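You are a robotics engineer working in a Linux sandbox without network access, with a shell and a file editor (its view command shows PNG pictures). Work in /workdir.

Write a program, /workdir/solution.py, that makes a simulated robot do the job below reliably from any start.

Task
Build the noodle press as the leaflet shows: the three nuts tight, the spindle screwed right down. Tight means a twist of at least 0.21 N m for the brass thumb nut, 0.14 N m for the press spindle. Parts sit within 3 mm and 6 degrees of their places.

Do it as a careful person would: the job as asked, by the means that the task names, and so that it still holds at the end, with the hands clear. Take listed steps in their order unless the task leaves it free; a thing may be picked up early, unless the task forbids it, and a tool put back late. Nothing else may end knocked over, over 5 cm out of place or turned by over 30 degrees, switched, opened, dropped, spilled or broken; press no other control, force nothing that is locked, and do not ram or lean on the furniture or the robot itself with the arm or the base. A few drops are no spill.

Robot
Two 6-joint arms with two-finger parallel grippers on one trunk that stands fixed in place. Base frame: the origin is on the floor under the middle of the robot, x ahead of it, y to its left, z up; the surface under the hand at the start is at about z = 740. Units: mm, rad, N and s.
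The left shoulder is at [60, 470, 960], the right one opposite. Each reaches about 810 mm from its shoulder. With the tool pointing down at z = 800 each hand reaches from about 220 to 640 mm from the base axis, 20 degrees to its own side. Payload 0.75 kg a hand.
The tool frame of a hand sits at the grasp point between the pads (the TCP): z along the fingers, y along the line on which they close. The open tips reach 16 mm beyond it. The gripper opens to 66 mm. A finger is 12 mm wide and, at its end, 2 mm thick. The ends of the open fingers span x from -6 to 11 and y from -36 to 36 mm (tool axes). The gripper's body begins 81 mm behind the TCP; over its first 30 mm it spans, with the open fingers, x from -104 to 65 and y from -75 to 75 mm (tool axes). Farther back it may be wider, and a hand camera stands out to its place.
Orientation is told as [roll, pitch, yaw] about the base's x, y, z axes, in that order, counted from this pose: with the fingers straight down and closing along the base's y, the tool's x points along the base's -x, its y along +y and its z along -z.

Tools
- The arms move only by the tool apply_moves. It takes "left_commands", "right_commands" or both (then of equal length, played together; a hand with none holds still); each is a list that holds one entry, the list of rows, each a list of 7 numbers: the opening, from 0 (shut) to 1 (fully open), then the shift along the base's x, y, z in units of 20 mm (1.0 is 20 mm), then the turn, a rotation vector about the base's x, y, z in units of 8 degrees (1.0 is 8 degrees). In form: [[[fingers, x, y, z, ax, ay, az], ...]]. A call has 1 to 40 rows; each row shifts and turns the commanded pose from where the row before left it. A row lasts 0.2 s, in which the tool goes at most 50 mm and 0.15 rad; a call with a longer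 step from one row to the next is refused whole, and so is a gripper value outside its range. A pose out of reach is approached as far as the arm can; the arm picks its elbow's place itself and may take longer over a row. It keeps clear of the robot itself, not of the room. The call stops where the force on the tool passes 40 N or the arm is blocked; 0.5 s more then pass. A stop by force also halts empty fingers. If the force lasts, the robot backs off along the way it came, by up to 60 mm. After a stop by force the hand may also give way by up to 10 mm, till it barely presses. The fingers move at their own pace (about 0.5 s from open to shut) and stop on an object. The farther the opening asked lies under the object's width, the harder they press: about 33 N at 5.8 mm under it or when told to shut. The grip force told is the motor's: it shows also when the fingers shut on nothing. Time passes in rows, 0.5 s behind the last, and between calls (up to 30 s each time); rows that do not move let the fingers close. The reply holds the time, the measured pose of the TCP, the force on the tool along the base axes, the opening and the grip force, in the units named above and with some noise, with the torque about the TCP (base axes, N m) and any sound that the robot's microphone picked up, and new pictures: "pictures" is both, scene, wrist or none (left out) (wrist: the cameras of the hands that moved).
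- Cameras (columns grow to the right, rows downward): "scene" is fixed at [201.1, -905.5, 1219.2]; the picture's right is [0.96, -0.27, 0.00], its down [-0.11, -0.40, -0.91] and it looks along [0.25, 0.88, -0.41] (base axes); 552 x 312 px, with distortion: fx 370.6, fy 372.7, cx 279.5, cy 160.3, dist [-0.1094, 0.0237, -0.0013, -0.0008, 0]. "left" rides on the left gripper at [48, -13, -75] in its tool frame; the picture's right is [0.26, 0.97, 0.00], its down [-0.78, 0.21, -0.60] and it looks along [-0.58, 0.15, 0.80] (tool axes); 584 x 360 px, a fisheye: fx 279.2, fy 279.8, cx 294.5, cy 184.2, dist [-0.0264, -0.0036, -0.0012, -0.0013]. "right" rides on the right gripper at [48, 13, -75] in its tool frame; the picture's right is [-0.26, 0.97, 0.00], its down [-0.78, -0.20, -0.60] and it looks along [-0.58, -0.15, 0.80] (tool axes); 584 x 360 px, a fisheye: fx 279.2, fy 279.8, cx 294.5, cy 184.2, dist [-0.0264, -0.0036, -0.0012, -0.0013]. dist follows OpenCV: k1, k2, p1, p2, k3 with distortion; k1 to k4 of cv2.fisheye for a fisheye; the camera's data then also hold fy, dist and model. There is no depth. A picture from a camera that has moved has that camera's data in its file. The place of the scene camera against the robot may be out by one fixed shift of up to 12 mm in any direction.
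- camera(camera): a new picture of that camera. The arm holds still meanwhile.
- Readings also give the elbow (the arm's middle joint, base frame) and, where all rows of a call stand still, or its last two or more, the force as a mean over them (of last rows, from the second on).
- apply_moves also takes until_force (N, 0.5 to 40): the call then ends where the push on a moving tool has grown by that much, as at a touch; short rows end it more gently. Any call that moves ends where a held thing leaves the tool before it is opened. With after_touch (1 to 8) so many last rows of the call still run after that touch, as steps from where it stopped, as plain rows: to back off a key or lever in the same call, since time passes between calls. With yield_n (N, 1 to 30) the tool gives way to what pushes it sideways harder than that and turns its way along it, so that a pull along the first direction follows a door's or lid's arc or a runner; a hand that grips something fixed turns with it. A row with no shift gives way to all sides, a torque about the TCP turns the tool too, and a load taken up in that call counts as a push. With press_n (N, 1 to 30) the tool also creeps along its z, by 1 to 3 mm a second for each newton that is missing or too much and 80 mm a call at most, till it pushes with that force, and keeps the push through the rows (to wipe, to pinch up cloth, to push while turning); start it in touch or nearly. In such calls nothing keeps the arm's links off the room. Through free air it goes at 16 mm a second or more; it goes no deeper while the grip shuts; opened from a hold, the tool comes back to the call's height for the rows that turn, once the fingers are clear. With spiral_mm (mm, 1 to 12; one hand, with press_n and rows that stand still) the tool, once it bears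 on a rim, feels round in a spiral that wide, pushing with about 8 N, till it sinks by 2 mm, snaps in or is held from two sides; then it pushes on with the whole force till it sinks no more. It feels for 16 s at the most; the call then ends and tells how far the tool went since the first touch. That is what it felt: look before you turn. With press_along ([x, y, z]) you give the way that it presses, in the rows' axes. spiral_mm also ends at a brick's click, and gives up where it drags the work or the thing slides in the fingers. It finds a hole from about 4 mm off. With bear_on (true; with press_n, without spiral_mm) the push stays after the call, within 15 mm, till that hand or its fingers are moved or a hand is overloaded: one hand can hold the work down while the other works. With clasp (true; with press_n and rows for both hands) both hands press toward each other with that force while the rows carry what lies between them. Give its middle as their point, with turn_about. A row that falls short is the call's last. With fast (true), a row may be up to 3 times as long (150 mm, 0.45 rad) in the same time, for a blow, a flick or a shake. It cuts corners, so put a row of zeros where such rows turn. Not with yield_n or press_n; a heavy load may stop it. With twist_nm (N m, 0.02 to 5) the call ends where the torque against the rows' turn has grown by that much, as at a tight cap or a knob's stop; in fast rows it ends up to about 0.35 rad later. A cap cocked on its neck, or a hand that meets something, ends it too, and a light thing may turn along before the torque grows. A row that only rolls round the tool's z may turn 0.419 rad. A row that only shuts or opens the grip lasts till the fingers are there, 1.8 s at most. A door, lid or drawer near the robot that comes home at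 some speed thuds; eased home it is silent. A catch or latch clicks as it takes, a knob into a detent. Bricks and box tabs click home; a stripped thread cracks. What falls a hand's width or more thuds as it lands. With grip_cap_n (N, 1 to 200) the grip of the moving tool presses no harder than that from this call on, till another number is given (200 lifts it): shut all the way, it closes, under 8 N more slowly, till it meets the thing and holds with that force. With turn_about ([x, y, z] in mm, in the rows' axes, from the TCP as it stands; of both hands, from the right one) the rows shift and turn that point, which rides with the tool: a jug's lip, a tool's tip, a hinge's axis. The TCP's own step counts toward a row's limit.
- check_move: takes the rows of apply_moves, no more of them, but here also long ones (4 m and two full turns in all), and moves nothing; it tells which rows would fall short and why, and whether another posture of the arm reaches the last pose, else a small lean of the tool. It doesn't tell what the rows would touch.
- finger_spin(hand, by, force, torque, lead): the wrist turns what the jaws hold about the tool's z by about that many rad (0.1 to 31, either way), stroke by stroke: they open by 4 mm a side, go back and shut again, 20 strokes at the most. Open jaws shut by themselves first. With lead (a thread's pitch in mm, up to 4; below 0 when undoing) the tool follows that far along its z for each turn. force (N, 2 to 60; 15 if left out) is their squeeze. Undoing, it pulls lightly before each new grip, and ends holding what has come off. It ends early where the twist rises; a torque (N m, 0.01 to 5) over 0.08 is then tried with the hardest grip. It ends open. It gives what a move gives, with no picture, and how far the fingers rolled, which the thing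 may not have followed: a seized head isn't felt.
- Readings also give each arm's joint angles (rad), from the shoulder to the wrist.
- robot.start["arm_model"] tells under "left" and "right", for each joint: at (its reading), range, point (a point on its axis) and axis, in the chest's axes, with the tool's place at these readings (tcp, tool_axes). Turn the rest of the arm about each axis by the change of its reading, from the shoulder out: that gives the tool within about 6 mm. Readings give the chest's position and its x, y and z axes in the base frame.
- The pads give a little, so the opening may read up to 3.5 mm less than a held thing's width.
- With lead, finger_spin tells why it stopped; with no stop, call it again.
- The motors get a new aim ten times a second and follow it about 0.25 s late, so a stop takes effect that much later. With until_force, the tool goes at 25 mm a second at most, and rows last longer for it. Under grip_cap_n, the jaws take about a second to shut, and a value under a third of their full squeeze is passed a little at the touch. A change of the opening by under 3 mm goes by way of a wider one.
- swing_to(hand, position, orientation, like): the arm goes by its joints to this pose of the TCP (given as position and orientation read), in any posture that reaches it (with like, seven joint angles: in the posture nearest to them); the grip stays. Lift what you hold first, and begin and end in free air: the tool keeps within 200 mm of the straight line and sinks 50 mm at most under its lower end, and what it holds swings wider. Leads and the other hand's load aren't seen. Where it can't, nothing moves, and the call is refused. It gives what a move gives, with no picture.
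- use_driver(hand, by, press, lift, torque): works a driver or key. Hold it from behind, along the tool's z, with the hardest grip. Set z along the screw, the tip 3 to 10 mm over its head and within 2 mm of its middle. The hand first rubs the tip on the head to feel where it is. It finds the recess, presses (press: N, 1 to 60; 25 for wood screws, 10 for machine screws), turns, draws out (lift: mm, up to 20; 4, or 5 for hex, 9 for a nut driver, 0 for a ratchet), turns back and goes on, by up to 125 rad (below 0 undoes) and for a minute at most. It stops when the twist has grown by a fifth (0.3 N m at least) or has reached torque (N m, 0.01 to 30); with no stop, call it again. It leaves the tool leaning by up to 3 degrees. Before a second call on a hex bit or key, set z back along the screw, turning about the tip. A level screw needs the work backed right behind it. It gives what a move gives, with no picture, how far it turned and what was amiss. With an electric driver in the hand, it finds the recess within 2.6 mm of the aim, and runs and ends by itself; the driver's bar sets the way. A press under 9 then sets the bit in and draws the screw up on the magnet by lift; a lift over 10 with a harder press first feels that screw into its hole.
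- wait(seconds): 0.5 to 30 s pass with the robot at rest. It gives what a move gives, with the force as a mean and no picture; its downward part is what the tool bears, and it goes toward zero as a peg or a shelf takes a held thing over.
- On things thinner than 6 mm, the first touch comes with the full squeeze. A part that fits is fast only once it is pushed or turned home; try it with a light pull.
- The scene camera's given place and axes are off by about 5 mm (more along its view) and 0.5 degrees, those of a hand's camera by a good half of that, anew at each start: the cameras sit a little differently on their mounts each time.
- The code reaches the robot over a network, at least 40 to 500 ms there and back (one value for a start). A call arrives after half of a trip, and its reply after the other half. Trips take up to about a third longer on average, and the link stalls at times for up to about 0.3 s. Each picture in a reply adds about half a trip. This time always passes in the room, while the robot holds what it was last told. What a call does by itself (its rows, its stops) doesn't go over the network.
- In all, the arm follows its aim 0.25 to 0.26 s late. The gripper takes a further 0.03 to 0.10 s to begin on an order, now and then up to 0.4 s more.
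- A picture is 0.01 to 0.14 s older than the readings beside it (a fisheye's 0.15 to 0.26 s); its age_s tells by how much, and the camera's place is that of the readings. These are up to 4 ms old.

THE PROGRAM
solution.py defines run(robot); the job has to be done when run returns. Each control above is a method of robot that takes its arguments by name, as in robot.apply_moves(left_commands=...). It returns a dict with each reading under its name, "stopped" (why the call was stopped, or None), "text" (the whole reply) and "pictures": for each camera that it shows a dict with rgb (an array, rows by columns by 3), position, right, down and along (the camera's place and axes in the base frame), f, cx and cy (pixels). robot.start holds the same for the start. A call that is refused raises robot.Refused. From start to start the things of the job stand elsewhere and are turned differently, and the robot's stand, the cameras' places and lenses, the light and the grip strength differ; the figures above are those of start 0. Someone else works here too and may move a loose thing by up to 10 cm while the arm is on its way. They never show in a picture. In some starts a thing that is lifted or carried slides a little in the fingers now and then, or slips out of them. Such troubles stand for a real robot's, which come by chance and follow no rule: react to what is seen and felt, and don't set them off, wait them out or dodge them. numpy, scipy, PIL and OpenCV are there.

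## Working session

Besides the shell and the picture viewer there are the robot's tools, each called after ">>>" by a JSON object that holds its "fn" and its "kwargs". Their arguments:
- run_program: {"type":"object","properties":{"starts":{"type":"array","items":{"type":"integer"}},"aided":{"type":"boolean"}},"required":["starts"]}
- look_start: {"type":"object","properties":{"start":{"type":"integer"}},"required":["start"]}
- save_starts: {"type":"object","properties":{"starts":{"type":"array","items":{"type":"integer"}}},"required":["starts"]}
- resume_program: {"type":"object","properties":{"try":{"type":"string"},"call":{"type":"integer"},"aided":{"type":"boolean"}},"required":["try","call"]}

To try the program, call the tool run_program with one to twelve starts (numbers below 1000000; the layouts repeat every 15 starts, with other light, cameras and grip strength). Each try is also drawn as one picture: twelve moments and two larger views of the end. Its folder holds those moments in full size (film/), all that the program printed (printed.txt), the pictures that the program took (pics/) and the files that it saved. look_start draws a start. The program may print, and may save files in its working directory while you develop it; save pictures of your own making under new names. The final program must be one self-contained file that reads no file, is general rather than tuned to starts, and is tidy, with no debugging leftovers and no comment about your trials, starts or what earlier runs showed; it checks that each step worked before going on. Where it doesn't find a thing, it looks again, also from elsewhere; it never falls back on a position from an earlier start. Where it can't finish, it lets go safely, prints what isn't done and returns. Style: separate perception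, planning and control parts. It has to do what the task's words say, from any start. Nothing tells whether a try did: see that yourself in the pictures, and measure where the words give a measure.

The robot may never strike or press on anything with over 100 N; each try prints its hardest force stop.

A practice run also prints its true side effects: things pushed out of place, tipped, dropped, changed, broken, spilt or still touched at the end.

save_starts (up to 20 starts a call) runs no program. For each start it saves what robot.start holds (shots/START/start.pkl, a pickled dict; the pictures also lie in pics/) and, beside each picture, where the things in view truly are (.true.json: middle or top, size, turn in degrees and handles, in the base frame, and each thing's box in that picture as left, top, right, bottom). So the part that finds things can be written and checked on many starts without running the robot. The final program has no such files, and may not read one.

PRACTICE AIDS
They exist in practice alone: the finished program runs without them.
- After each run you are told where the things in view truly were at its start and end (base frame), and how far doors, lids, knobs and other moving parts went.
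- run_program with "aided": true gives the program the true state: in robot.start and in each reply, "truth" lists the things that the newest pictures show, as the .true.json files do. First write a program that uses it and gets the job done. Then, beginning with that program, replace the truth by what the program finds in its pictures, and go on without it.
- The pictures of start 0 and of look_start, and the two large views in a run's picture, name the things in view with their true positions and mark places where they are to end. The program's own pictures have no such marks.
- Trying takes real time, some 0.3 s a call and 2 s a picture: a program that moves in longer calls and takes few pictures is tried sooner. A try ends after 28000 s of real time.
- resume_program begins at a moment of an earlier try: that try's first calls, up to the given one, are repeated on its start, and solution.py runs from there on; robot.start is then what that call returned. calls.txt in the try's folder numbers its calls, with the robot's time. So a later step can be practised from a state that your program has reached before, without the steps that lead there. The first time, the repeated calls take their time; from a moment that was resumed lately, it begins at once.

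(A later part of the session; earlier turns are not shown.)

```bash
cd /workdir; cat src/32_ground.py; cat dev/*.py; cat tools/dev.py tools/build.py tools/tr.py tools/ed.py
```

```text
# ======================================================================================
# Perception: the foot and the boards, which also calibrate the arms
# ======================================================================================

WORK_LOW, WORK_HIGH = np.array([170.0, -700.0]), np.array([760.0, 580.0])
DISC = Kind("foot's disc", FOOT.solids[:1], "iron", grain=30)
WOOD_HUE = (0.37, 0.03)


class Plan:
    """A grid over the table, on which the views can be laid over each other."""

    def __init__(self, cell, low=WORK_LOW, high=WORK_HIGH):
        axes = [np.arange(a, b, cell) for a, b in zip(low, high)]
        self.cell, self.xy = cell, grid(*axes).reshape(len(axes[0]), len(axes[1]), 2)

    def at(self, z):
        return np.dstack([self.xy, np.full(self.xy.shape[:2], z)])

    def mosaic(self, views, images, z):
        """The mean of one image for each view at height z; near views count more."""
        points, total, weights = self.at(z), 0.0, 0.0
        for view, image in zip(views, images):
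            pixels = view.project(points)
            weight = view.shows(pixels) * np.minimum(1, 350 / length(points - view.eye)) ** 3
            total, weights = total + sampled(image, pixels) * weight, weights + weight
        return (total / (weights + 0.3)).astype(np.float32)

    def peak(self, values):
        return self.xy.reshape(-1, 2)[np.argmax(values)]


def hues(colours, view):
    """How warm, how greenish and how light each of a view's colours is."""
    red, green, blue = np.moveaxis(colours / view.white + 0.03, -1, 0)
    return np.stack([np.log(red / blue), np.log(green / np.sqrt(red * blue)), np.maximum(red, np.maximum(green, blue))], -1)


def on_boards(boards, points, margin=0.0):
    """Which of the points lie over a board that is widened by the margin."""
    local = [carried(inverse(board.T), points)[..., :2] for board in boards]
    return np.any([(abs(p) < BOARD_HALF + margin).all(-1) for p in local], 0)


def balance(views, boards=()):
    """Notes in each view the hue that bare table has there; without boards, one rough hue for all the views."""
    points, found = Plan(10, (250, -640), (640, 520)).at(TABLE_Z + 5).reshape(-1, 3), []
    for view in views:
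        pixels = view.project(points)
        values = hues(sampled(view.smooth, pixels), view)
        if boards:
            values[on_boards(boards, points), :2] -= WOOD_HUE
        found.append(values[view.shows(pixels) & (values[:, 2] > 0.65), :2])
    overall = np.percentile(np.vstack(found + [[(0.3, 0.06)]]), 50 if boards else 30, axis=0)
    for view, values in zip(views, found):
        view.table_hue = np.median(values, 0) if boards and len(values) > 40 else overall


def likeness(colours, view, material):
    """How much each of a view's colours looks like a material, from 0 to 1."""
    warm, greenish, light = np.moveaxis(hues(colours, view) - [*view.table_hue, 0], -1, 0)
    tests = {
        "iron": lambda: ramp(light, 0.78, 0.48),
        "dark": lambda: ramp(light, 0.62, 0.38),
        "wood": lambda: ramp(warm, 0.08, 0.35) * ramp(light, 0.4, 0.55),
        "red": lambda: ramp(greenish, -0.09, -0.24),
        "blue": lambda: ramp(warm, -0.35, -0.6),
        "brass": lambda: ramp(greenish, 0.09, 0.22),
        "paper": lambda: ramp(warm, -0.04, -0.14) * ramp(light, 0.38, 0.62),
        "mirror": lambda: np.ones_like(light),
    }
    return tests[material]().astype(np.float32)


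def outline_gaps(maps):
    """A measure for `adjust` that seeks the step into a region, which carries from far off."""

    def gaps(view, thing, pixels, normals, sigma):
        outwards = np.sign(((pixels - view.project(thing.middle)) * normals).sum(1))
        width = int(4 + sigma / 2)
        offsets = span(2.5 * sigma + width, 1.0)
        values = np.cumsum(profiles(maps[view, thing.kind], pixels, normals * outwards[:, None], offsets), 1)
        shown = np.cumsum(~view.shows(pixels[:, None] + (normals * outwards[:, None])[:, None] * offsets[:, None]), 1)
        step = (2 * values[:, width:-width] - values[:, :-2 * width] - values[:, 2 * width:]) / width
        step *= shown[:, 2 * width:] == shown[:, :-2 * width]
        best = (step * np.exp(-0.5 * (offsets[width:-width] / (1.5 * sigma)) ** 2)).argmax(1)
        return (offsets[width:-width][best] + 0.5) * outwards, ramp(step[np.arange(len(best)), best], 0.15, 0.5) * 0.3

    return gaps


def find_ground(views):
    """Finds the foot and the two boards, and calibrates the arms on them."""
    calibrations = list({view.calibration: None for view in views})
    for calibration in calibrations:
        balance([view for view in views if view.calibration is calibration])
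    maps = {(view, kind): likeness(view.smooth, view, kind.colour) for view in views for kind in (DISC, BOARD)}
    plan = Plan(5)
    dark, wood = (plan.mosaic(views, [maps[view, kind] for view in views], BOARD_Z) for kind in (DISC, BOARD))
    radius = length(grid(span(140, 5), span(140, 5))).reshape(57, 57)
    template = (radius < 80) / (radius < 80).sum() - (radius > 110) * (radius < 140) / ((radius > 110) * (radius < 140)).sum()
    centre = plan.peak(cv2.filter2D(dark, -1, template) * (plan.xy[..., 0] > 280) * (abs(plan.xy[..., 1]) < 400))
    loose = np.array([1e-4, 1e-4, 0.15, 40, 40, 0.05])
    disc = Thing(DISC, pose(p=(*centre, TABLE_Z)), loose)
    cover = cv2.boxFilter(wood, -1, tuple((BOARD_HALF[::-1] * 2 / plan.cell).astype(int).tolist()), borderType=cv2.BORDER_CONSTANT)
    boards = [Thing(BOARD, pose(p=(*plan.peak(cover * (side * (plan.xy[..., 1] - centre[1]) > 150)), TABLE_Z)), loose) for side in (1, -1)]
    adjust(views, [disc, *boards], (20, 20, 16, 12, 10, 8, 6, 5, 4, 3, 2), calibrations=calibrations, gaps=outline_gaps(maps))
    poses = [disc.T @ pose(rot_z(a)) for a in np.radians(np.arange(0, 120, 2.0))]
    foot = Thing(FOOT, disc.T)
    move_to_best(views, foot, poses, grid(span(1.5, 1.5), span(1.5, 1.5), [0]), spacing=14)
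    foot.expect(loose)
    adjust(views, [foot, *boards], (3, 2, 1.5, 1.2, 1, 1), calibrations=calibrations)
    balance(views, boards)
    return foot, boards


def find_table_edge(views):
    """The x at which the table begins."""
    plan = Plan(3, (110, -500), (340, 450))
    light = np.median(plan.mosaic(views, [ramp(hues(view.smooth, view)[..., 2], 0.4, 0.7) for view in views], TABLE_Z), 1)
    return plan.xy[np.max(np.flatnonzero(light < 0.5 * light[-10:].mean()), initial=0), 0, 0]


def find_leaflet(views, boards):
    """Finds the leaflet, which leans back behind the gap between the boards."""
    maps = {(view, LEAFLET): likeness(view.smooth, view, LEAFLET.colour) for view in views}
    between = np.mean([board.middle for board in boards], 0)
    plan = Plan(5, (between[0] + 120, between[1] - 300), (between[0] + 420, between[1] + 300))
    paper = plan.mosaic(views, [maps[view, LEAFLET] for view in views], BOARD_Z)
    step = np.outer(np.sign(span(30, 5)), np.ones(81))
    base = plan.peak(cv2.filter2D(paper, -1, step, borderType=cv2.BORDER_REPLICATE) * (abs(plan.xy[..., 1] - between[1]) < 100))
    fits = {}
    for start in [base, *(between[:2] + [ahead, 0] for ahead in (200, 240, 280))]:
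        leaflet = Thing(LEAFLET, pose(p=(*start, TABLE_Z)), [1e-4, 1e-4, 0.15, 30, 30, 0.05])
        adjust(views, [leaflet], (16, 12, 10, 8, 6, 4, 3, 2), cameras=False, gaps=outline_gaps(maps))
        fits[leaflet] = adjust(views, [leaflet], (3, 2, 1.5), cameras=False)[leaflet][0]
        if fits[leaflet] > 0.5:
            break
    return max(fits, key=fits.get)
def expm(v): return Rot.from_rotvec(v).as_matrix()
def logm(R): return Rot.from_matrix(R).as_rotvec()
def jac(h,q):
    s=1 if h=='right' else -1
    A=Rz(s*q[0]); e=SH[h]+A@Ry(q[1]+A1)@[0,0,L1]; B=A@Ry(q[1]+q[2]); w=e+B@[0,0,L2]; C=B@Rz(s*q[3]); E=C@Ry(q[4])@Rz(s*q[5])
    p=w+E[:,2]*L3
    return np.array([np.r_[np.cross(a,p-o),a] for o,a in zip([SH[h],SH[h],e,w,w,w],[s*np.eye(3)[2],A[:,1],A[:,1],s*B[:,2],C[:,1],s*E[:,2]])]).T
class Arm:
    def __init__(s,x,h):
        s.x=x; s.h=h; s.off=np.zeros(6); s.shift=np.zeros(3); s.f=np.array([5.5,9,9,5,3,6.5])*1e-3; s.bias=np.zeros(6); s.grip=1.
        s.cmd=fk(h,s.q)
    @property
    def q(s):
        q=q6(s.x.last,s.h); p,R=s.x.pose(s.h); p0,Ra=fk(s.h,q); W=np.array([1/.2]*3+[1/.001]*3)
        J=jac(s.h,q)*W[:,None]; e=np.r_[p-p0,logm(R@Ra.T)]*W
        return q+np.linalg.solve(J.T@J+np.eye(6)/.002**2,J.T@e)
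    def pose(s):
        p,R=fk(s.h,s.q+s.off); return p+s.shift,R
    def ik(s,p,R):
        q=ik(s.h,np.array(p,float)-s.shift,R)
        if q is None: raise RuntimeError('unreachable %s'%p)
        return q-s.off
    def row(s,c):
        p,R=fk(s.h,c); r=[s.grip,*((p-s.cmd[0])/20),*(np.degrees(logm(R@s.cmd[1].T))/8)]; s.cmd=(p,R); return [float(v) for v in r]
    def send(s,rows,**k): return s.x.call('apply_moves',**{s.h+'_commands':[rows]},**k)
    def rebase(s): s.cmd=fk(s.h,s.q-s.bias)
    def follow(s,qs,hold=2,learn=True,**k):
        q=s.q; rows=[]
        for qk in qs:
            push=s.f*np.clip((qk-q)/0.001,-1,1); q=qk; rows.append(s.row(qk-s.bias+push))
        rows+=[[s.grip,0,0,0,0,0,0]]*hold
        for i in range(0,len(rows),40):
            r=s.send(rows[i:i+40],**k)
            if r['stopped']: s.rebase(); return r
        if learn: s.bias=s.bias+s.q-q
        return r
    def steps(s,n):
        t=np.arange(1,n+1)/n; return t if n<3 else 0.3*t+0.7*(1-np.cos(np.pi*t))/2
    def joints(s,q1,step=25,**k):
        q0=s.q; P=[fk(s.h,q0+(q1-q0)*t) for t in np.linspace(0,1,9)]
        n=max(max(np.linalg.norm(a[0]-b[0])/step,np.linalg.norm(logm(a[1]@b[1].T))/0.085) for a,b in zip(P,P[1:]))*8
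        return s.follow([q0+(q1-q0)*t for t in s.steps(int(n)+1)],**k)
    def line(s,p,R=None,step=20,**k):
        p0,Ra=s.pose(); R=Ra if R is None else R; w=logm(R@Ra.T); p=np.array(p,float)
        n=int(max(np.linalg.norm(p-p0)/step,np.linalg.norm(w)/0.08))+1
        return s.follow([s.ik(p0+(p-p0)*t,expm(w*t)@Ra) for t in s.steps(n)],**k)
    def err(s,p,R):
        p0,Ra=s.pose(); return p0-p,logm(Ra@R.T)
    def settle(s,p,R,tol=0.6,n=4):
        for i in range(n):
            e,w=s.err(p,R)
            if np.linalg.norm(e)<tol and np.linalg.norm(w)<0.006: break
            s.follow([s.ik(p,R)])
    def go(s,p,R,**k):
        s.joints(s.ik(p,R),**k)
    def measure_friction(s):
        q=s.q-s.bias; out=[]
        for sg in (1,-1):
            s.send([s.row(q+sg*a*np.array([1,-1,1,1,-1,1.])) for a in (.025,.05,.05,.05,.03,.012,0,0,0)]); out.append(s.q)
        s.f=np.abs(out[0]-out[1])/2; s.bias=(out[0]+out[1])/2-q
    def hand(s,g,n=2,**k):
        s.grip=g; return s.send([[g,0,0,0,0,0,0]]*n,**k)
    def show(s,tag=''):
        l=s.x.last; h=s.h; p,R=s.pose()
        print(tag,h[0],l['time_s'],p.round(1),'z',R[:,2].round(3),'F',l.get(h+'_contact_force'),'T',l[h+'_wrist_torque'],'w',l[h+'_gripper_width'],l[h+'_grasp_force'],l.get('stopped') or '')
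np.set_printoptions(suppress=True,linewidth=200)
def expm(v): return Rot.from_rotvec(v).as_matrix()
def logm(R): return Rot.from_matrix(R).as_rotvec()
A_=np.array
def jac(h,q):
    s=1 if h=='right' else -1
    A=Rz(s*q[0]); e=SH[h]+A@Ry(q[1]+A1)@[0,0,L1]; B=A@Ry(q[1]+q[2]); w=e+B@[0,0,L2]; C=B@Rz(s*q[3]); E=C@Ry(q[4])@Rz(s*q[5])
    p=w+E[:,2]*L3
    return np.array([np.r_[np.cross(a,p-o),a] for o,a in zip([SH[h],SH[h],e,w,w,w],[s*np.eye(3)[2],A[:,1],A[:,1],s*B[:,2],C[:,1],s*E[:,2]])]).T
def sag(q):
    u=np.sin(q[1]+A1); f=np.sin(q[1]+q[2]); t=np.sin(q[1]+q[2])*np.cos(q[4])+np.cos(q[1]+q[2])*np.sin(q[4])*np.cos(q[3])
    el=5.0*f+0.9*t
    return np.array([0,8.4*u+el,el,0,0,0])*2e-3
FR=np.array([5,10,8.5,2.5,2.5,5.5])*1e-3
class Arm:
    def __init__(s,x,h,cal=None):
        s.x=x; s.h=h; s.off=np.zeros(6); s.shift=np.zeros(3); s.grip=1.
        if cal: s.off=np.array(cal['off']); s.shift=np.array(cal['shift'])
        s.rebase(); s.cmd=(s.cmd[0],R0.copy())
    @property
    def q(s):
        q=q6(s.x.last,s.h); p,R=s.x.pose(s.h); p0,Ra=fk(s.h,q); W=np.array([1/.2]*3+[1/.001]*3)
        J=jac(s.h,q)*W[:,None]; e=np.r_[p-p0,logm(R@Ra.T)]*W
        return q+np.linalg.solve(J.T@J+np.eye(6)/.002**2,J.T@e)
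    def true(s,q):
        p,R=fk(s.h,q+s.off); return p+s.shift,R
    def pose(s): return s.true(s.q)
    def ik(s,p,R):
        q=ik(s.h,np.array(p,float)-s.shift,R)
        if q is None: raise RuntimeError('unreachable %s'%p)
        return q-s.off
    def rebase(s): s.goal=s.q; s.cmd=fk(s.h,s.goal-sag(s.goal)); s.trim=np.zeros(6)
    def row(s,q):
        p,R=fk(s.h,q-sag(q)); p=p+s.trim[:3]; R=expm(s.trim[3:])@R
        r=[s.grip,*((p-s.cmd[0])/20),*(np.degrees(logm(R@s.cmd[1].T))/8)]; s.cmd=(p,R); return [float(v) for v in r]
    def send(s,rows,**k): return s.x.call('apply_moves',**{s.h+'_commands':[rows]},**k)
    def follow(s,qs,hold=0,dither=False,**k):
        rows=[]
        for q in qs:
            rows.append(s.row(q+FR*np.clip((q-s.goal)/0.002,-1,1))); s.goal=q
        if dither: rows+=[s.row(s.goal+FR*[1,1,-1,1,-1,1]*m) for m in (2,-2,1.5,-1.5,1,-1,0)]
        rows+=[[s.grip,0,0,0,0,0,0]]*hold
        for i in range(0,len(rows),40):
            r=s.send(rows[i:i+40],**k)
            if r['stopped']: s.rebase(); return r
        return r
    def steps(s,n):
        t=np.arange(1,n+1)/n; return t if n<3 else 0.4*t+0.6*(1-np.cos(np.pi*t))/2
    def joints(s,q1,step=30,**k):
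        q0=s.goal; P=[fk(s.h,q0+(q1-q0)*t) for t in np.linspace(0,1,9)]
        n=max(max(np.linalg.norm(a[0]-b[0])/step,np.linalg.norm(logm(a[1]@b[1].T))/0.085) for a,b in zip(P,P[1:]))*8
        return s.follow([q0+(q1-q0)*t for t in s.steps(int(n)+1)],**k)
    def line(s,p,R=None,step=20,**k):
        p0,Ra=s.true(s.goal); R=Ra if R is None else R; w=logm(R@Ra.T); p=np.array(p,float)
        n=int(max(np.linalg.norm(p-p0)/step,np.linalg.norm(w)/0.08))+1
        return s.follow([s.ik(p0+(p-p0)*t,expm(w*t)@Ra) for t in s.steps(n)],**k)
    def by(s,d,**k): return s.line(s.true(s.goal)[0]+d,**k)
    def err(s):
        p0,Ra=s.pose(); p,R=s.true(s.goal); return np.r_[p0-p,logm(Ra@R.T)]
    def settle(s,tol=0.6,n=3,first=True):
        o=''
        for i in range(n):
            if i or first: s.follow([],dither=True,hold=1)
            e=s.err(); o+=f' {e[:3].round(1)}{np.linalg.norm(e[3:])*1e3:.0f}'
            if np.linalg.norm(e[:2])<tol and abs(e[2])<2.5 and np.linalg.norm(e[3:])<0.008: break
            if i<n-1: s.trim=s.trim-e*[1,1,.7,.8,.8,.8]
        print('  settle',o)
    def go(s,p,R,**k): return s.joints(s.ik(p,R),**k)
    def hand(s,g,n=1,**k):
        s.grip=g; return s.send([[g,0,0,0,0,0,0]]*n,**k)
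    def show(s,tag=''):
        l=s.x.last; h=s.h; p,R=s.pose()
        print(tag,h[0],l['time_s'],p.round(1),'e',s.err()[:3].round(1),'F',l.get(h+'_contact_force'),'T',l[h+'_wrist_torque'],'w',l[h+'_gripper_width'],l[h+'_grasp_force'],l.get('stopped') or '')
    def text(s):
        print('   |',' | '.join(t for t in s.x.last['text'].split('\n') if not t.startswith(('left_','right_','chest','time_s','left joints','right joints'))))
< truncated lines 282-310 >
...01, -0.0027, -0.0003], 'mount': [1.2, 1.4, -0.5], 'shift': [-0.4, -0.7, 3.8]}}, 19: {'n': 19, 'key': 364.8, 'left': {'off': [0.0077, 0.0038, -0.003, -0.0272, -0.0225, 0.012], 'rot': [-0.0021, -0.0038, -0.001], 'mount': [3.5, 1.5, -1.4], 'shift': [-6.9, -0.1, 1.3]}, 'right': {'off': [-0.0209, -0.0086, -0.0042, 0.0742, 0.0588, -0.0129], 'rot': [-0.0025, -0.0037, -0.0004], 'mount': [-1.2, -0.1, 0.5], 'shift': [12.4, -4.7, -3.3]}}}


# ---- development instrumentation
import base64 as _b64, zlib as _zlib
np.set_printoptions(suppress=True, linewidth=220, precision=1)
_R = [None]; _F = open("trace.txt", "w"); _cpu = [_time.process_time()]
_NAMES = {'iron press foot':FOOT,'catch dish':DISH,'long steel sleeve':LONG_SLEEVE,'short black sleeve':SHORT_SLEEVE,'red cup holder':HOLDER,'brass noodle cup':CUP,'piston':PISTON,'blue bridge':BRIDGE,'brass thumb nut':NUT,'press spindle':SPINDLE}
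def _say(*a):
    r = _R[0]; print("%4d %6.1f" % (r.n, r.t), *a, file=_F, flush=True)
def _v(x, d=1): return "(" + ",".join("%.*f" % (d, t) for t in x) + ")"
def _tw(t): return _v(t[3:]) + _v(np.degrees(t[:3]))
def _true(thing):
    best = None
    for t in _R[0].truth or []:
        if _NAMES.get(t["name"]) is thing.kind:
            c = np.array(t["centre"], float)
            if thing.kind in (HOLDER, BRIDGE): c = c - rot_z(np.radians(t["yaw"])) @ [0, 17.6, 0]
            d = thing.middle - c
            if best is None or length(d) < length(best[0]): best = d, t
    return "" if best is None else " err%s t%s" % (_v(best[0]), best[1]["tilt"])
def _wrap(cls, name, before=None, after=None):
    f = getattr(cls, name)
    def g(*a, **k):
        if before: before(*a, **k)
        r = f(*a, **k)
        if after: after(r, *a, **k)
        return r
    setattr(cls, name, g)
_lean = lambda T: round(np.degrees(np.arccos(min(1, -T[2, 2]))))
def _th(t): return "%s %s t%.1f" % (t.kind.name, _v(t.middle), np.degrees(tilt_of(t.T))) + _true(t)
_wrap(Scene, "track", after=lambda r, s, views, thing, *a, **k: _say("    track %.2f" % r, _th(thing)))
_wrap(Scene, "track_held", after=lambda r, s, view, part, in_hand: _say("    held %.2f" % r, _th(part), "slid", _tw(twist_between(in_hand, inverse(view.tool) @ part.T))))
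_wrap(Scene, "track_seated", after=lambda r, s, view, part, seat, *a: _say("    seated %.2f" % r, _th(part), "gap", _tw(twist_between(seat, part.T))))
_wrap(Scene, "track_screw", after=lambda r, s, view, part, lowest: _say("    screw %.2f" % r, _th(part), "gap", _tw(twist_between(lowest, part.T))))
_wrap(Job, "sight_seat", after=lambda r, s, arm, *a: _say("   seat gap", _tw(r), "miss", _tw(arm.miss), "w%.1f" % arm.width))
_wrap(Job, "carry_out", before=lambda s, c: _say("CARRY", c.hand, _th(c.part), "lean %d>%d" % (_lean(c.take.T @ c.grip.tool), _lean(c.put.T @ c.grip.tool)), "w%.0f" % c.grip.width, "to", _v(c.put.T[:3, 3], 0), "DOWN" * (c.step is SET_DOWN), "drop", c.put.drop))
_wrap(Job, "draw_foot", before=lambda s, d: _say("DRAG", d.hand, d.rod, _v(d.shift), _v(d.track[-1])))
_wrap(Job, "screw", before=lambda s, p: _say("SCREW", _th(p)))
_wrap(Job, "recover", before=lambda s: _say("RECOVER", s.focus), after=lambda r, s: [_say("   known", _th(t)) for t in s.scene.foot.group + s.scene.loose])
_wrap(Job, "enter", before=lambda s, *a: _say("  enter"), after=lambda r, s, *a: _say("  entered"))
_wrap(Arm, "close_on", after=lambda r, s, w: _say("   close", r, "w%.1f" % s.width, "miss", _tw(s.miss)))
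_wrap(Arm, "rows_wiggle", before=lambda s, *a: _say("   wiggle, miss", _tw(s.miss)))
_wrap(Job, "withdraw", before=lambda s, arm, *a: _say("   let go, miss", _tw(arm.miss), "w%.1f" % arm.width))
_wrap(Setback, "__init__", before=lambda s, *a: _say("!! SETBACK", *a))
_play = play
def play(rows, **options):
    r = _play(rows, **options)
    if r: _say("   stopped:", r, [_v(a.torque, 2) for a in rows], options)
    return r
def _snapshot(job):
    D = dumpstate(job.scene, {h: a.calibration for h, a in job.arms.items()})
    for h in D["C"]:
        p = D["C"][h]["picture"]; D["C"][h]["picture"] = {**p, "rgb": cv2.imencode(".jpg", np.asarray(p["rgb"]))[1]}
    D["arms"] = {h: {k: v for k, v in vars(a).items() if k not in ("robot", "calibration", "load")} for h, a in job.arms.items()}
    D["job"] = {k: v for k, v in vars(job).items() if k not in ("arms", "scene", "planner", "tight")}
    D["tight"] = [job.scene.foot.riders.index(p) for p in job.tight if p in job.scene.foot.riders]
    _pickle.dump(D, open("state_%04d.pk" % _R[0].n, "wb"))
    _say("state, cpu %.0f" % (_time.process_time() - _cpu[0]))
_wrap(Job, "next_step", before=_snapshot)
def run(robot):
    r = _R[0] = _Logged(robot)
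    try:
        if _RESUME:
            D = _pickle.loads(_zlib.decompress(_b64.b64decode(_RESUME)))
            scene, C = loadstate(D)
            r.start = {**robot.start, "pictures": {h: C[h].picture for h in HANDS}}
            if "left_position" not in r.start: r.start.update(D["last"])
            job = Job(r); job.scene = scene; r.n = D["n"]
            for h, a in job.arms.items(): vars(a).update(D["arms"][h]); a.calibration = C[h]
            vars(job).update(D["job"]); job.planner = Planner(scene, C); job.tight = [scene.foot.riders[i] for i in D["tight"]]
            recover = job.recover
            def first(): job.recover = recover
            job.recover = first
        else:
            job = Job(r)
        _HOOK(job)
        job.run()
    except Exception:
        _tb.print_exc(); _say(_tb.format_exc()); print(_tb.format_exc()[-900:])
    _say("END cpu %.0f" % _time.process_time())
def _HOOK(job): pass


import pickle as _pickle, time as _time, traceback as _tb
class _Logged:
    """Development wrapper: records all calls, pictures as PNG."""
    def __init__(s, robot):
        s.r = robot; s.start = robot.start; s.Refused = robot.Refused; s.f = open("log.pk", "wb"); s.n = 0; s.t = 0; s.truth = None
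        s.put("start", {}, robot.start)
    def put(s, name, k, r):
        r = dict(r)
        if r.get("pictures"):
            r["pictures"] = {h: {**p, "rgb": cv2.imencode(".png", np.asarray(p["rgb"]))[1]} for h, p in r["pictures"].items()}
            s.truth = r.get("truth")
        s.t = r.get("time_s", s.t)
        _pickle.dump((name, k, r), s.f); s.f.flush()
    def __getattr__(s, name):
        def call(**k):
            r = getattr(s.r, name)(**k); s.n += 1; s.put(name, k, r); return r
        return call


_ALL={k.name:k for k in [FOOT,BOARD,PEGS,STAND,LEAFLET,*PARTS]}
def dumpstate(S,C):
    d=lambda L:[(t.kind.name,t.T) for t in L]
    return dict(C={h:dict(vars(C[h])) for h in C},foot=d(S.foot.group),boards=d(S.boards),fixtures=d(S.fixtures),loose=d(S.loose),low=S.low,high=S.high)
def loadstate(D):
    u=lambda L:[Thing(_ALL[n],T) for n,T in L]
    S=Scene.__new__(Scene); S.foot,*r=u(D['foot']); S.foot.riders=r; S.boards=u(D['boards']); S.fixtures=u(D['fixtures']); S.loose=u(D['loose']); S.low,S.high=D['low'],D['high']
    C={h:Calibration.__new__(Calibration) for h in HANDS}
    for h in C:
        vars(C[h]).update(D['C'][h]); p=C[h].picture
        if np.ndim(p['rgb'])<3: C[h].picture={**p,'rgb':cv2.imdecode(p['rgb'],1)}
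    return S,C
import glob,pickle,sys,time,os
_src=''.join(open(f).read() for f in sorted(glob.glob('/workdir/src/*.py')))
open('/tmp/all.py','w').write(_src)
exec(compile(_src,'/tmp/all.py','exec'))
exec(open('/workdir/tools/mont.py').read().split('if __name__')[0])
np.set_printoptions(suppress=True,linewidth=200,precision=2)
KINDS={'iron press foot':FOOT,'catch dish':DISH,'long steel sleeve':LONG_SLEEVE,'short black sleeve':SHORT_SLEEVE,'red cup holder':HOLDER,'brass noodle cup':CUP,'piston':PISTON,'blue bridge':BRIDGE,'brass thumb nut':NUT,'press spindle':SPINDLE}
def readlog(run):
    if os.path.exists(run+'/log.pkl'):
        return [('start',{},e[1]) if len(e)==2 else e for e in pickle.load(open(run+'/log.pkl','rb'))]
    f=open(run+'/log.pk','rb'); L=[]
    while True:
        try: L.append(pickle.load(f))
        except Exception: return L
def picture(p):
    return p if np.ndim(p['rgb'])==3 else {**p,'rgb':cv2.imdecode(p['rgb'],1)}
def loadviews(run,limit=999,first=False):
    L=readlog(run); C={h:Calibration(h,L[0][2]) for h in HANDS}; V=[]; last={}
    for i,(n,k,r) in enumerate(L):
        if 'left_position' in r or 'right_position' in r: last={**last,**r}
        if i==0 and not first: continue
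        for h,p in (r.get('pictures') or {}).items():
            if h in HANDS and len(V)<limit:
                v=View(picture(p),C[h],joint_reading(last,h),last[h+'_gripper_width']); v.truth=r.get('truth'); v.call=i; V.append(v)
    return V,C
def truths(V):
    T=[]
    for v in V:
        for t in v.truth or []:
            if not any(u['name']==t['name'] and length(np.subtract(u['centre'],t['centre']))<6 for u in T): T.append(t)
    return T
def truemid(t):
    c=np.array(t['centre'],float)
    if KINDS.get(t['name']) in (HOLDER,BRIDGE): c=c-rot_z(np.radians(t['yaw']))@[0,17.6,0]
    return c
def truething(t):
    k=KINDS[t['name']]; p=truemid(t); p[2]=t['foot_top_z'][0]
    return Thing(k,pose(rot_z(np.radians(t['yaw'])),p))
def overlay(v,things,sc=1,blockers=None,mask=True,spacing=5):
    im=cv2.resize(v.rgb[...,::-1],None,fx=sc,fy=sc,interpolation=cv2.INTER_CUBIC).copy()
    if mask:
        cs,_=cv2.findContours(cv2.resize(v.clear,None,fx=sc,fy=sc),cv2.RETR_LIST,cv2.CHAIN_APPROX_NONE); cv2.drawContours(im,cs,-1,(255,0,255),1)
    bl=[p for t in things for p in t.group if p.kind is not BOARD] if blockers is None else blockers
    for o in things:
        for q in (v.project(v.edges(o,bl,spacing)[0])+.5)*sc-.5: cv2.circle(im,(int(q[0]*8),int(q[1]*8)),6,(0,255,0),-1,cv2.LINE_AA,3)
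    return im
SURV=sorted(glob.glob('/workdir/runs/01[34]_start*'))
def ground(run):
    V,C=loadviews(run,16)
    for h in HANDS: calibrate_mount([v for v in V if v.calibration.hand==h])
    for v in V: v.place()
    foot,boards=find_ground(V); return V,C,foot,boards
def cached(run):
    f='/tmp/g_%s.pk'%os.path.basename(run)
    if not os.path.exists(f):
        V,C,foot,boards=ground(run); l=find_leaflet(V,boards)
        pickle.dump(({h:vars(C[h]) for h in C},[v.twist for v in V],[t.T for t in [foot,l,*boards]]),open(f,'wb'))
    c,tw,Ts=pickle.load(open(f,'rb')); V,C=loadviews(run,16)
    for h in C: vars(C[h]).update(c[h])
    for v,t in zip(V,tw): v.twist=t; v.place()
    foot,l,*boards=[Thing(k,T) for k,T in zip([FOOT,LEAFLET,BOARD,BOARD],Ts)]
    balance(V,boards); return V,C,foot,boards,l
exec(open('/workdir/dev/state.py').read())

class Run:
    """A dev run: views by call number, with the run's own calibration."""
    def __init__(s,name):
        s.dir='/workdir/runs/'+name; s.L=readlog(s.dir); s.first=int(open(s.dir+'/trace.txt').readline().split()[0])
        s.states=sorted(int(f[-7:-3]) for f in glob.glob(s.dir+'/state_*.pk'))
    def state(s,n):
        return loadstate(pickle.load(open(s.dir+'/state_%04d.pk'%max([m for m in s.states if m<=n] or s.states[:1]),'rb')))
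    def reading(s,n):
        last={}
        for _,_,r in s.L[max(0,n-s.first-4):n-s.first+1]: last.update(r)
        return last
    def cams(s,lo=0,hi=99999): return [i+s.first for i,e in enumerate(s.L) if e[0]=='camera' and lo<=i+s.first<=hi]
    def view(s,n,C=None):
        C=C or s.state(n)[1]; r=s.L[n-s.first][2]; (h,p),=r['pictures'].items(); last=s.reading(n)
        v=View(picture(p),C[h],joint_reading(last,h),last[h+'_gripper_width']); v.truth=r.get('truth'); v.call=n; return v
def crop(v,point,half=70,sc=4,things=(),spacing=3):
    im=overlay(v,list(things),sc,mask=False,spacing=spacing); c=(v.project(np.array(point,float))*sc).astype(int); h=half*sc
    im=cv2.copyMakeBorder(im,h,h,h,h,cv2.BORDER_CONSTANT); c=np.clip(c,0,[584*sc,360*sc])
    im=im[c[1]:c[1]+2*h,c[0]:c[0]+2*h].copy(); cv2.putText(im,str(getattr(v,'call','')),(4,16),0,.55,(0,255,255),1); return im
def sheet(ims,cols,name):
    ims=list(ims); ims+= [0*ims[0]]*(-len(ims)%cols)
    cv2.imwrite('/workdir/view/%s.png'%name,np.vstack([np.hstack(ims[i:i+cols]) for i in range(0,len(ims),cols)]))
def near_truth(v,kind,p):
    c=[t for t in v.truth if KINDS.get(t['name']) is kind]
    return min(c,key=lambda t:length(truemid(t)-p)) if c else None
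"""build.py [final | dev [RUN CALL] [+extra.py]]"""
import sys,glob,pickle,zlib,base64,re
src=''.join(open(f).read() for f in sorted(glob.glob('/workdir/src/*.py')))
a=[x for x in sys.argv[1:] if x[0]!='+']; extra=[x[1:] for x in sys.argv[1:] if x[0]=='+']
if a[0]=='dev':
    res=''
    if len(a)>1:
        D=pickle.load(open('/workdir/runs/%s/state_%04d.pk'%(a[1],int(a[2])),'rb')); D['n']=int(a[2])
        f=open('/workdir/runs/%s/log.pk'%a[1],'rb'); L=[]
        while True:
            try: L.append(pickle.load(f)[2])
            except Exception: break
        first=int(open('/workdir/runs/%s/trace.txt'%a[1]).readline().split()[0])
        last={}
        for r in L[:D['n']-first+1]: last.update({k:v for k,v in r.items() if k.startswith(('left_','right_'))})
        D['last']=last
        res=base64.b64encode(zlib.compress(pickle.dumps(D))).decode()
    src+=''.join(open('/workdir/dev/%s.py'%n).read() for n in ('log','state','instr'))+'_RESUME = %r\n'%res+''.join(open(e).read() for e in extra)
compile(src,'solution.py','exec')
open('/workdir/solution.py','w').write(src); print(len(src.splitlines()),'lines')
"""tr.py RUN [N | a-b]: compact trace: steps and the N lines before each setback, or the calls a..b"""
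import sys,re
L=[l.rstrip() for l in open('/workdir/runs/%s/trace.txt'%sys.argv[1])]
def sh(l):
    for a,b in (('long steel sleeve','long'),('short black sleeve','short'),('red cup holder','holder'),('brass thumb nut','nut'),('press foot','foot'),('catch dish','dish'),('brass cup','cup'),('blue bridge','bridge'),('press spindle','spindle'),('; the commanded pose is now the measured one',''),('-0.0','0'),('.0,',','),('.0)',')')): l=l.replace(a,b)
    return re.sub(r' +',' ',re.sub(r'^ *(\d+) +(\d+)\.\d',r'\1 \2s',l))[:170]
a=sys.argv[2] if len(sys.argv)>2 else '4'
if '-' in a:
    lo,hi=map(int,a.split('-'))
    for l in L:
        if re.match(r' *\d+ ',l) and lo<=int(l.split()[0])<=hi and ('known' not in l or len(sys.argv)>3): print(sh(l))
else:
    n=int(a); keep=set()
    L=[l for l in L if 'known' not in l and 'state' not in l]
    for i,l in enumerate(L):
        if re.search('DRAG|SCREW|END|Traceback|Error',l): keep.add(i)
        if 'SETBACK' in l:
            keep|=set(range(i-n*('not found:' not in l),i+1))
            c=[j for j in range(i) if re.search('CARRY|SCREW|DRAG',L[j])]
            if c: keep.add(c[-1])
    for i in sorted(keep): print(sh(L[i]))
def edit(name,*pairs):
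    p='/workdir/'+(name if '/' in name else 'src/'+name); s=open(p).read()
    for a,b in pairs:
        if isinstance(a,tuple):
            i=s.index(a[0]); j=s.index(a[1],i+1) if a[1] else len(s); s=s[:i]+b+s[j:]
        else:
            assert s.count(a)==1,(s.count(a),a); s=s.replace(a,b)
    open(p,'w').write(s)
```

```bash
cd /workdir; ls runs | tail -8; ls runs/015_start51* | head -40; python tools/tr.py $(basename runs/015_start51*) 5 | head -80
```

```text
013_start41
014_start42
014_start43
014_start44
015_start47
015_start51
015_start54
015_start55
calls.txt
film
film.png
log.pk
pics
printed.txt
solution.py
state_0027.pk
state_0042.pk
state_0055.pk
state_0069.pk
state_0084.pk
state_0181.pk
state_0201.pk
state_0225.pk
state_0253.pk
state_0272.pk
state_0284.pk
state_0307.pk
state_0354.pk
state_0388.pk
state_0409.pk
state_0439.pk
state_0454.pk
state_0474.pk
state_0496.pk
state_0517.pk
state_0542.pk
state_0563.pk
state_0636.pk
state_0669.pk
state_0702.pk
state_0735.pk
state_0768.pk
state_0801.pk
state_0834.pk
trace.txt
42 113s DRAG right 0 (-88,56,0) (360.6,-29.9)
55 139s DRAG right 0 (-48,16,0) (326.9,-31.1)
69 166s DRAG left 0 (-24,0,0) (324.4,-31.5)
84 198s CARRY right dish (306,-318.9,761.5) t0.0 err(7,2.1,0.5) t0 lean 25>25 w3 to (333,-25,751) drop 0
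161 368s wiggle, miss (1.5,0.9,7.2)(0.3,-0.3,0)
163 374s held 0.77 dish (332.1,-21.2,768.6) t4.3 err(2.1,4.8,1.6) t4 slid (0,-0.8,-1.1)(1.7,-0.9,-0.4)
163 374s track 0.60 foot (331.3,-29.9,814.6) t0.6 err(2.3,3.1,0.6) t0
163 374s seat gap (-1,-8.9,-4)(-3.2,1.8,0) miss (3.5,4.7,7.1)(1,-0.4,0) w2.4
163 374s wiggle, miss (3.5,4.7,7.1)(1,-0.4,0)
164 377s !! SETBACK the dish does not go into its place
269 633s let go, miss (-0.9,0.6,5.1)(0,-0.1,0) w17.1
272 637s track 0.77 foot (334,-24.9,814.4) t1.0 err(5,8.1,0.4) t0
272 637s seated 0.46 long (343.6,-94.1,782) t0.3 err(5.6,7.9,-1) t0 gap (0.2,-0.1,0.2)(-0.5,-0.7,0)
272 637s CARRY left holder (469.3,269,754) t0.0 err(-1.1,7,0) t0 lean 0>1 w10 to (334,-25,813) drop 0
274 644s track 0.05 holder (469.3,269,754) t0.0 err(23.9,-9.7,0) t0
274 644s !! SETBACK the holder is not where it was
307 725s CARRY right cup (444.4,-289.2,776.4) t0.0 err(6.4,3.8,1.4) t0 lean 12>12 w55 to (333,-27,792) drop 5
339 807s seat gap (0.3,-0.4,-15)(-0.2,0.2,0) miss (0.1,-1.2,1.4)(0.1,-0.2,-0.4) w55.9
339 807s entered
340 809s let go, miss (0.9,-1.2,1.4)(0.1,0,-0.5) w55.9
343 812s track 0.69 foot (330.7,-27.8,813.9) t0.1 err(1.7,5.2,-0.1) t0
343 812s seated 0.68 cup (331,-27.2,820.6) t0.7 err(2,4.8,2.6) t0 gap (-0.2,0.4,3.2)(0.5,0.3,0)
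343 812s !! SETBACK the cup does not sit in its place
354 840s CARRY right cup (331.7,-28.1,820.5) t1.5 err(2.7,3.9,2.5) t0 lean 10>12 w55 to (332,-28,793) drop 5
373 894s seat gap (1.4,-0.4,-12.4)(-2.9,-5.8,0) miss (2,-2.9,-3.4)(-0.2,0.1,-0.3) w55.5
373 894s entered
374 896s let go, miss (1,-1,2.5)(0.2,-0.2,-0.3) w55.5
377 900s track 0.67 foot (330.2,-27.5,813.9) t0.2 err(1.2,5.5,-0.1) t0
377 900s seated 0.71 cup (329.9,-26.9,821) t0.5 err(1.9,5.1,3) t0 gap (-0.5,0.4,3.6)(0.3,0.3,0)
377 900s !! SETBACK the cup does not sit in its place
563 1338s CARRY left nut (378,152.3,761.6) t0.0 err(0,3.3,4.6) t0 lean 24>24 w28 to (343,-96,882) drop 0
596 1416s held 0.45 nut (349.9,-98,890.2) t3.2 err(11.9,3,-5.8) t3 slid (-2.8,0.5,3.5)(-1.4,-1.9,0.4)
596 1416s track 0.68 foot (332.9,-24.6,813.8) t0.2 err(3.9,8.4,-0.2) t0
596 1416s seat gap (-7.4,4,0.3)(1,3,0) miss (2.9,-1.3,7.4)(-0.7,-0.7,0.2) w27.3
596 1416s wiggle, miss (2.9,-1.3,7.4)(-0.7,-0.7,0.2)
597 1420s stopped: stopped in row 15 (left hand): the held thing left the tool ['(0.03,0.01,01)'] {}
597 1420s !! SETBACK the left arm was stopped in row 15 (left hand): the held thing left the tool
636 1502s !! SETBACK not found: nut
669 1570s !! SETBACK not found: nut
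702 1635s !! SETBACK not found: nut
735 1703s !! SETBACK not found: nut
768 1768s !! SETBACK not found: nut
801 1835s !! SETBACK not found: nut
834 1903s !! SETBACK not found: nut
840 1926s END cpu 216
```

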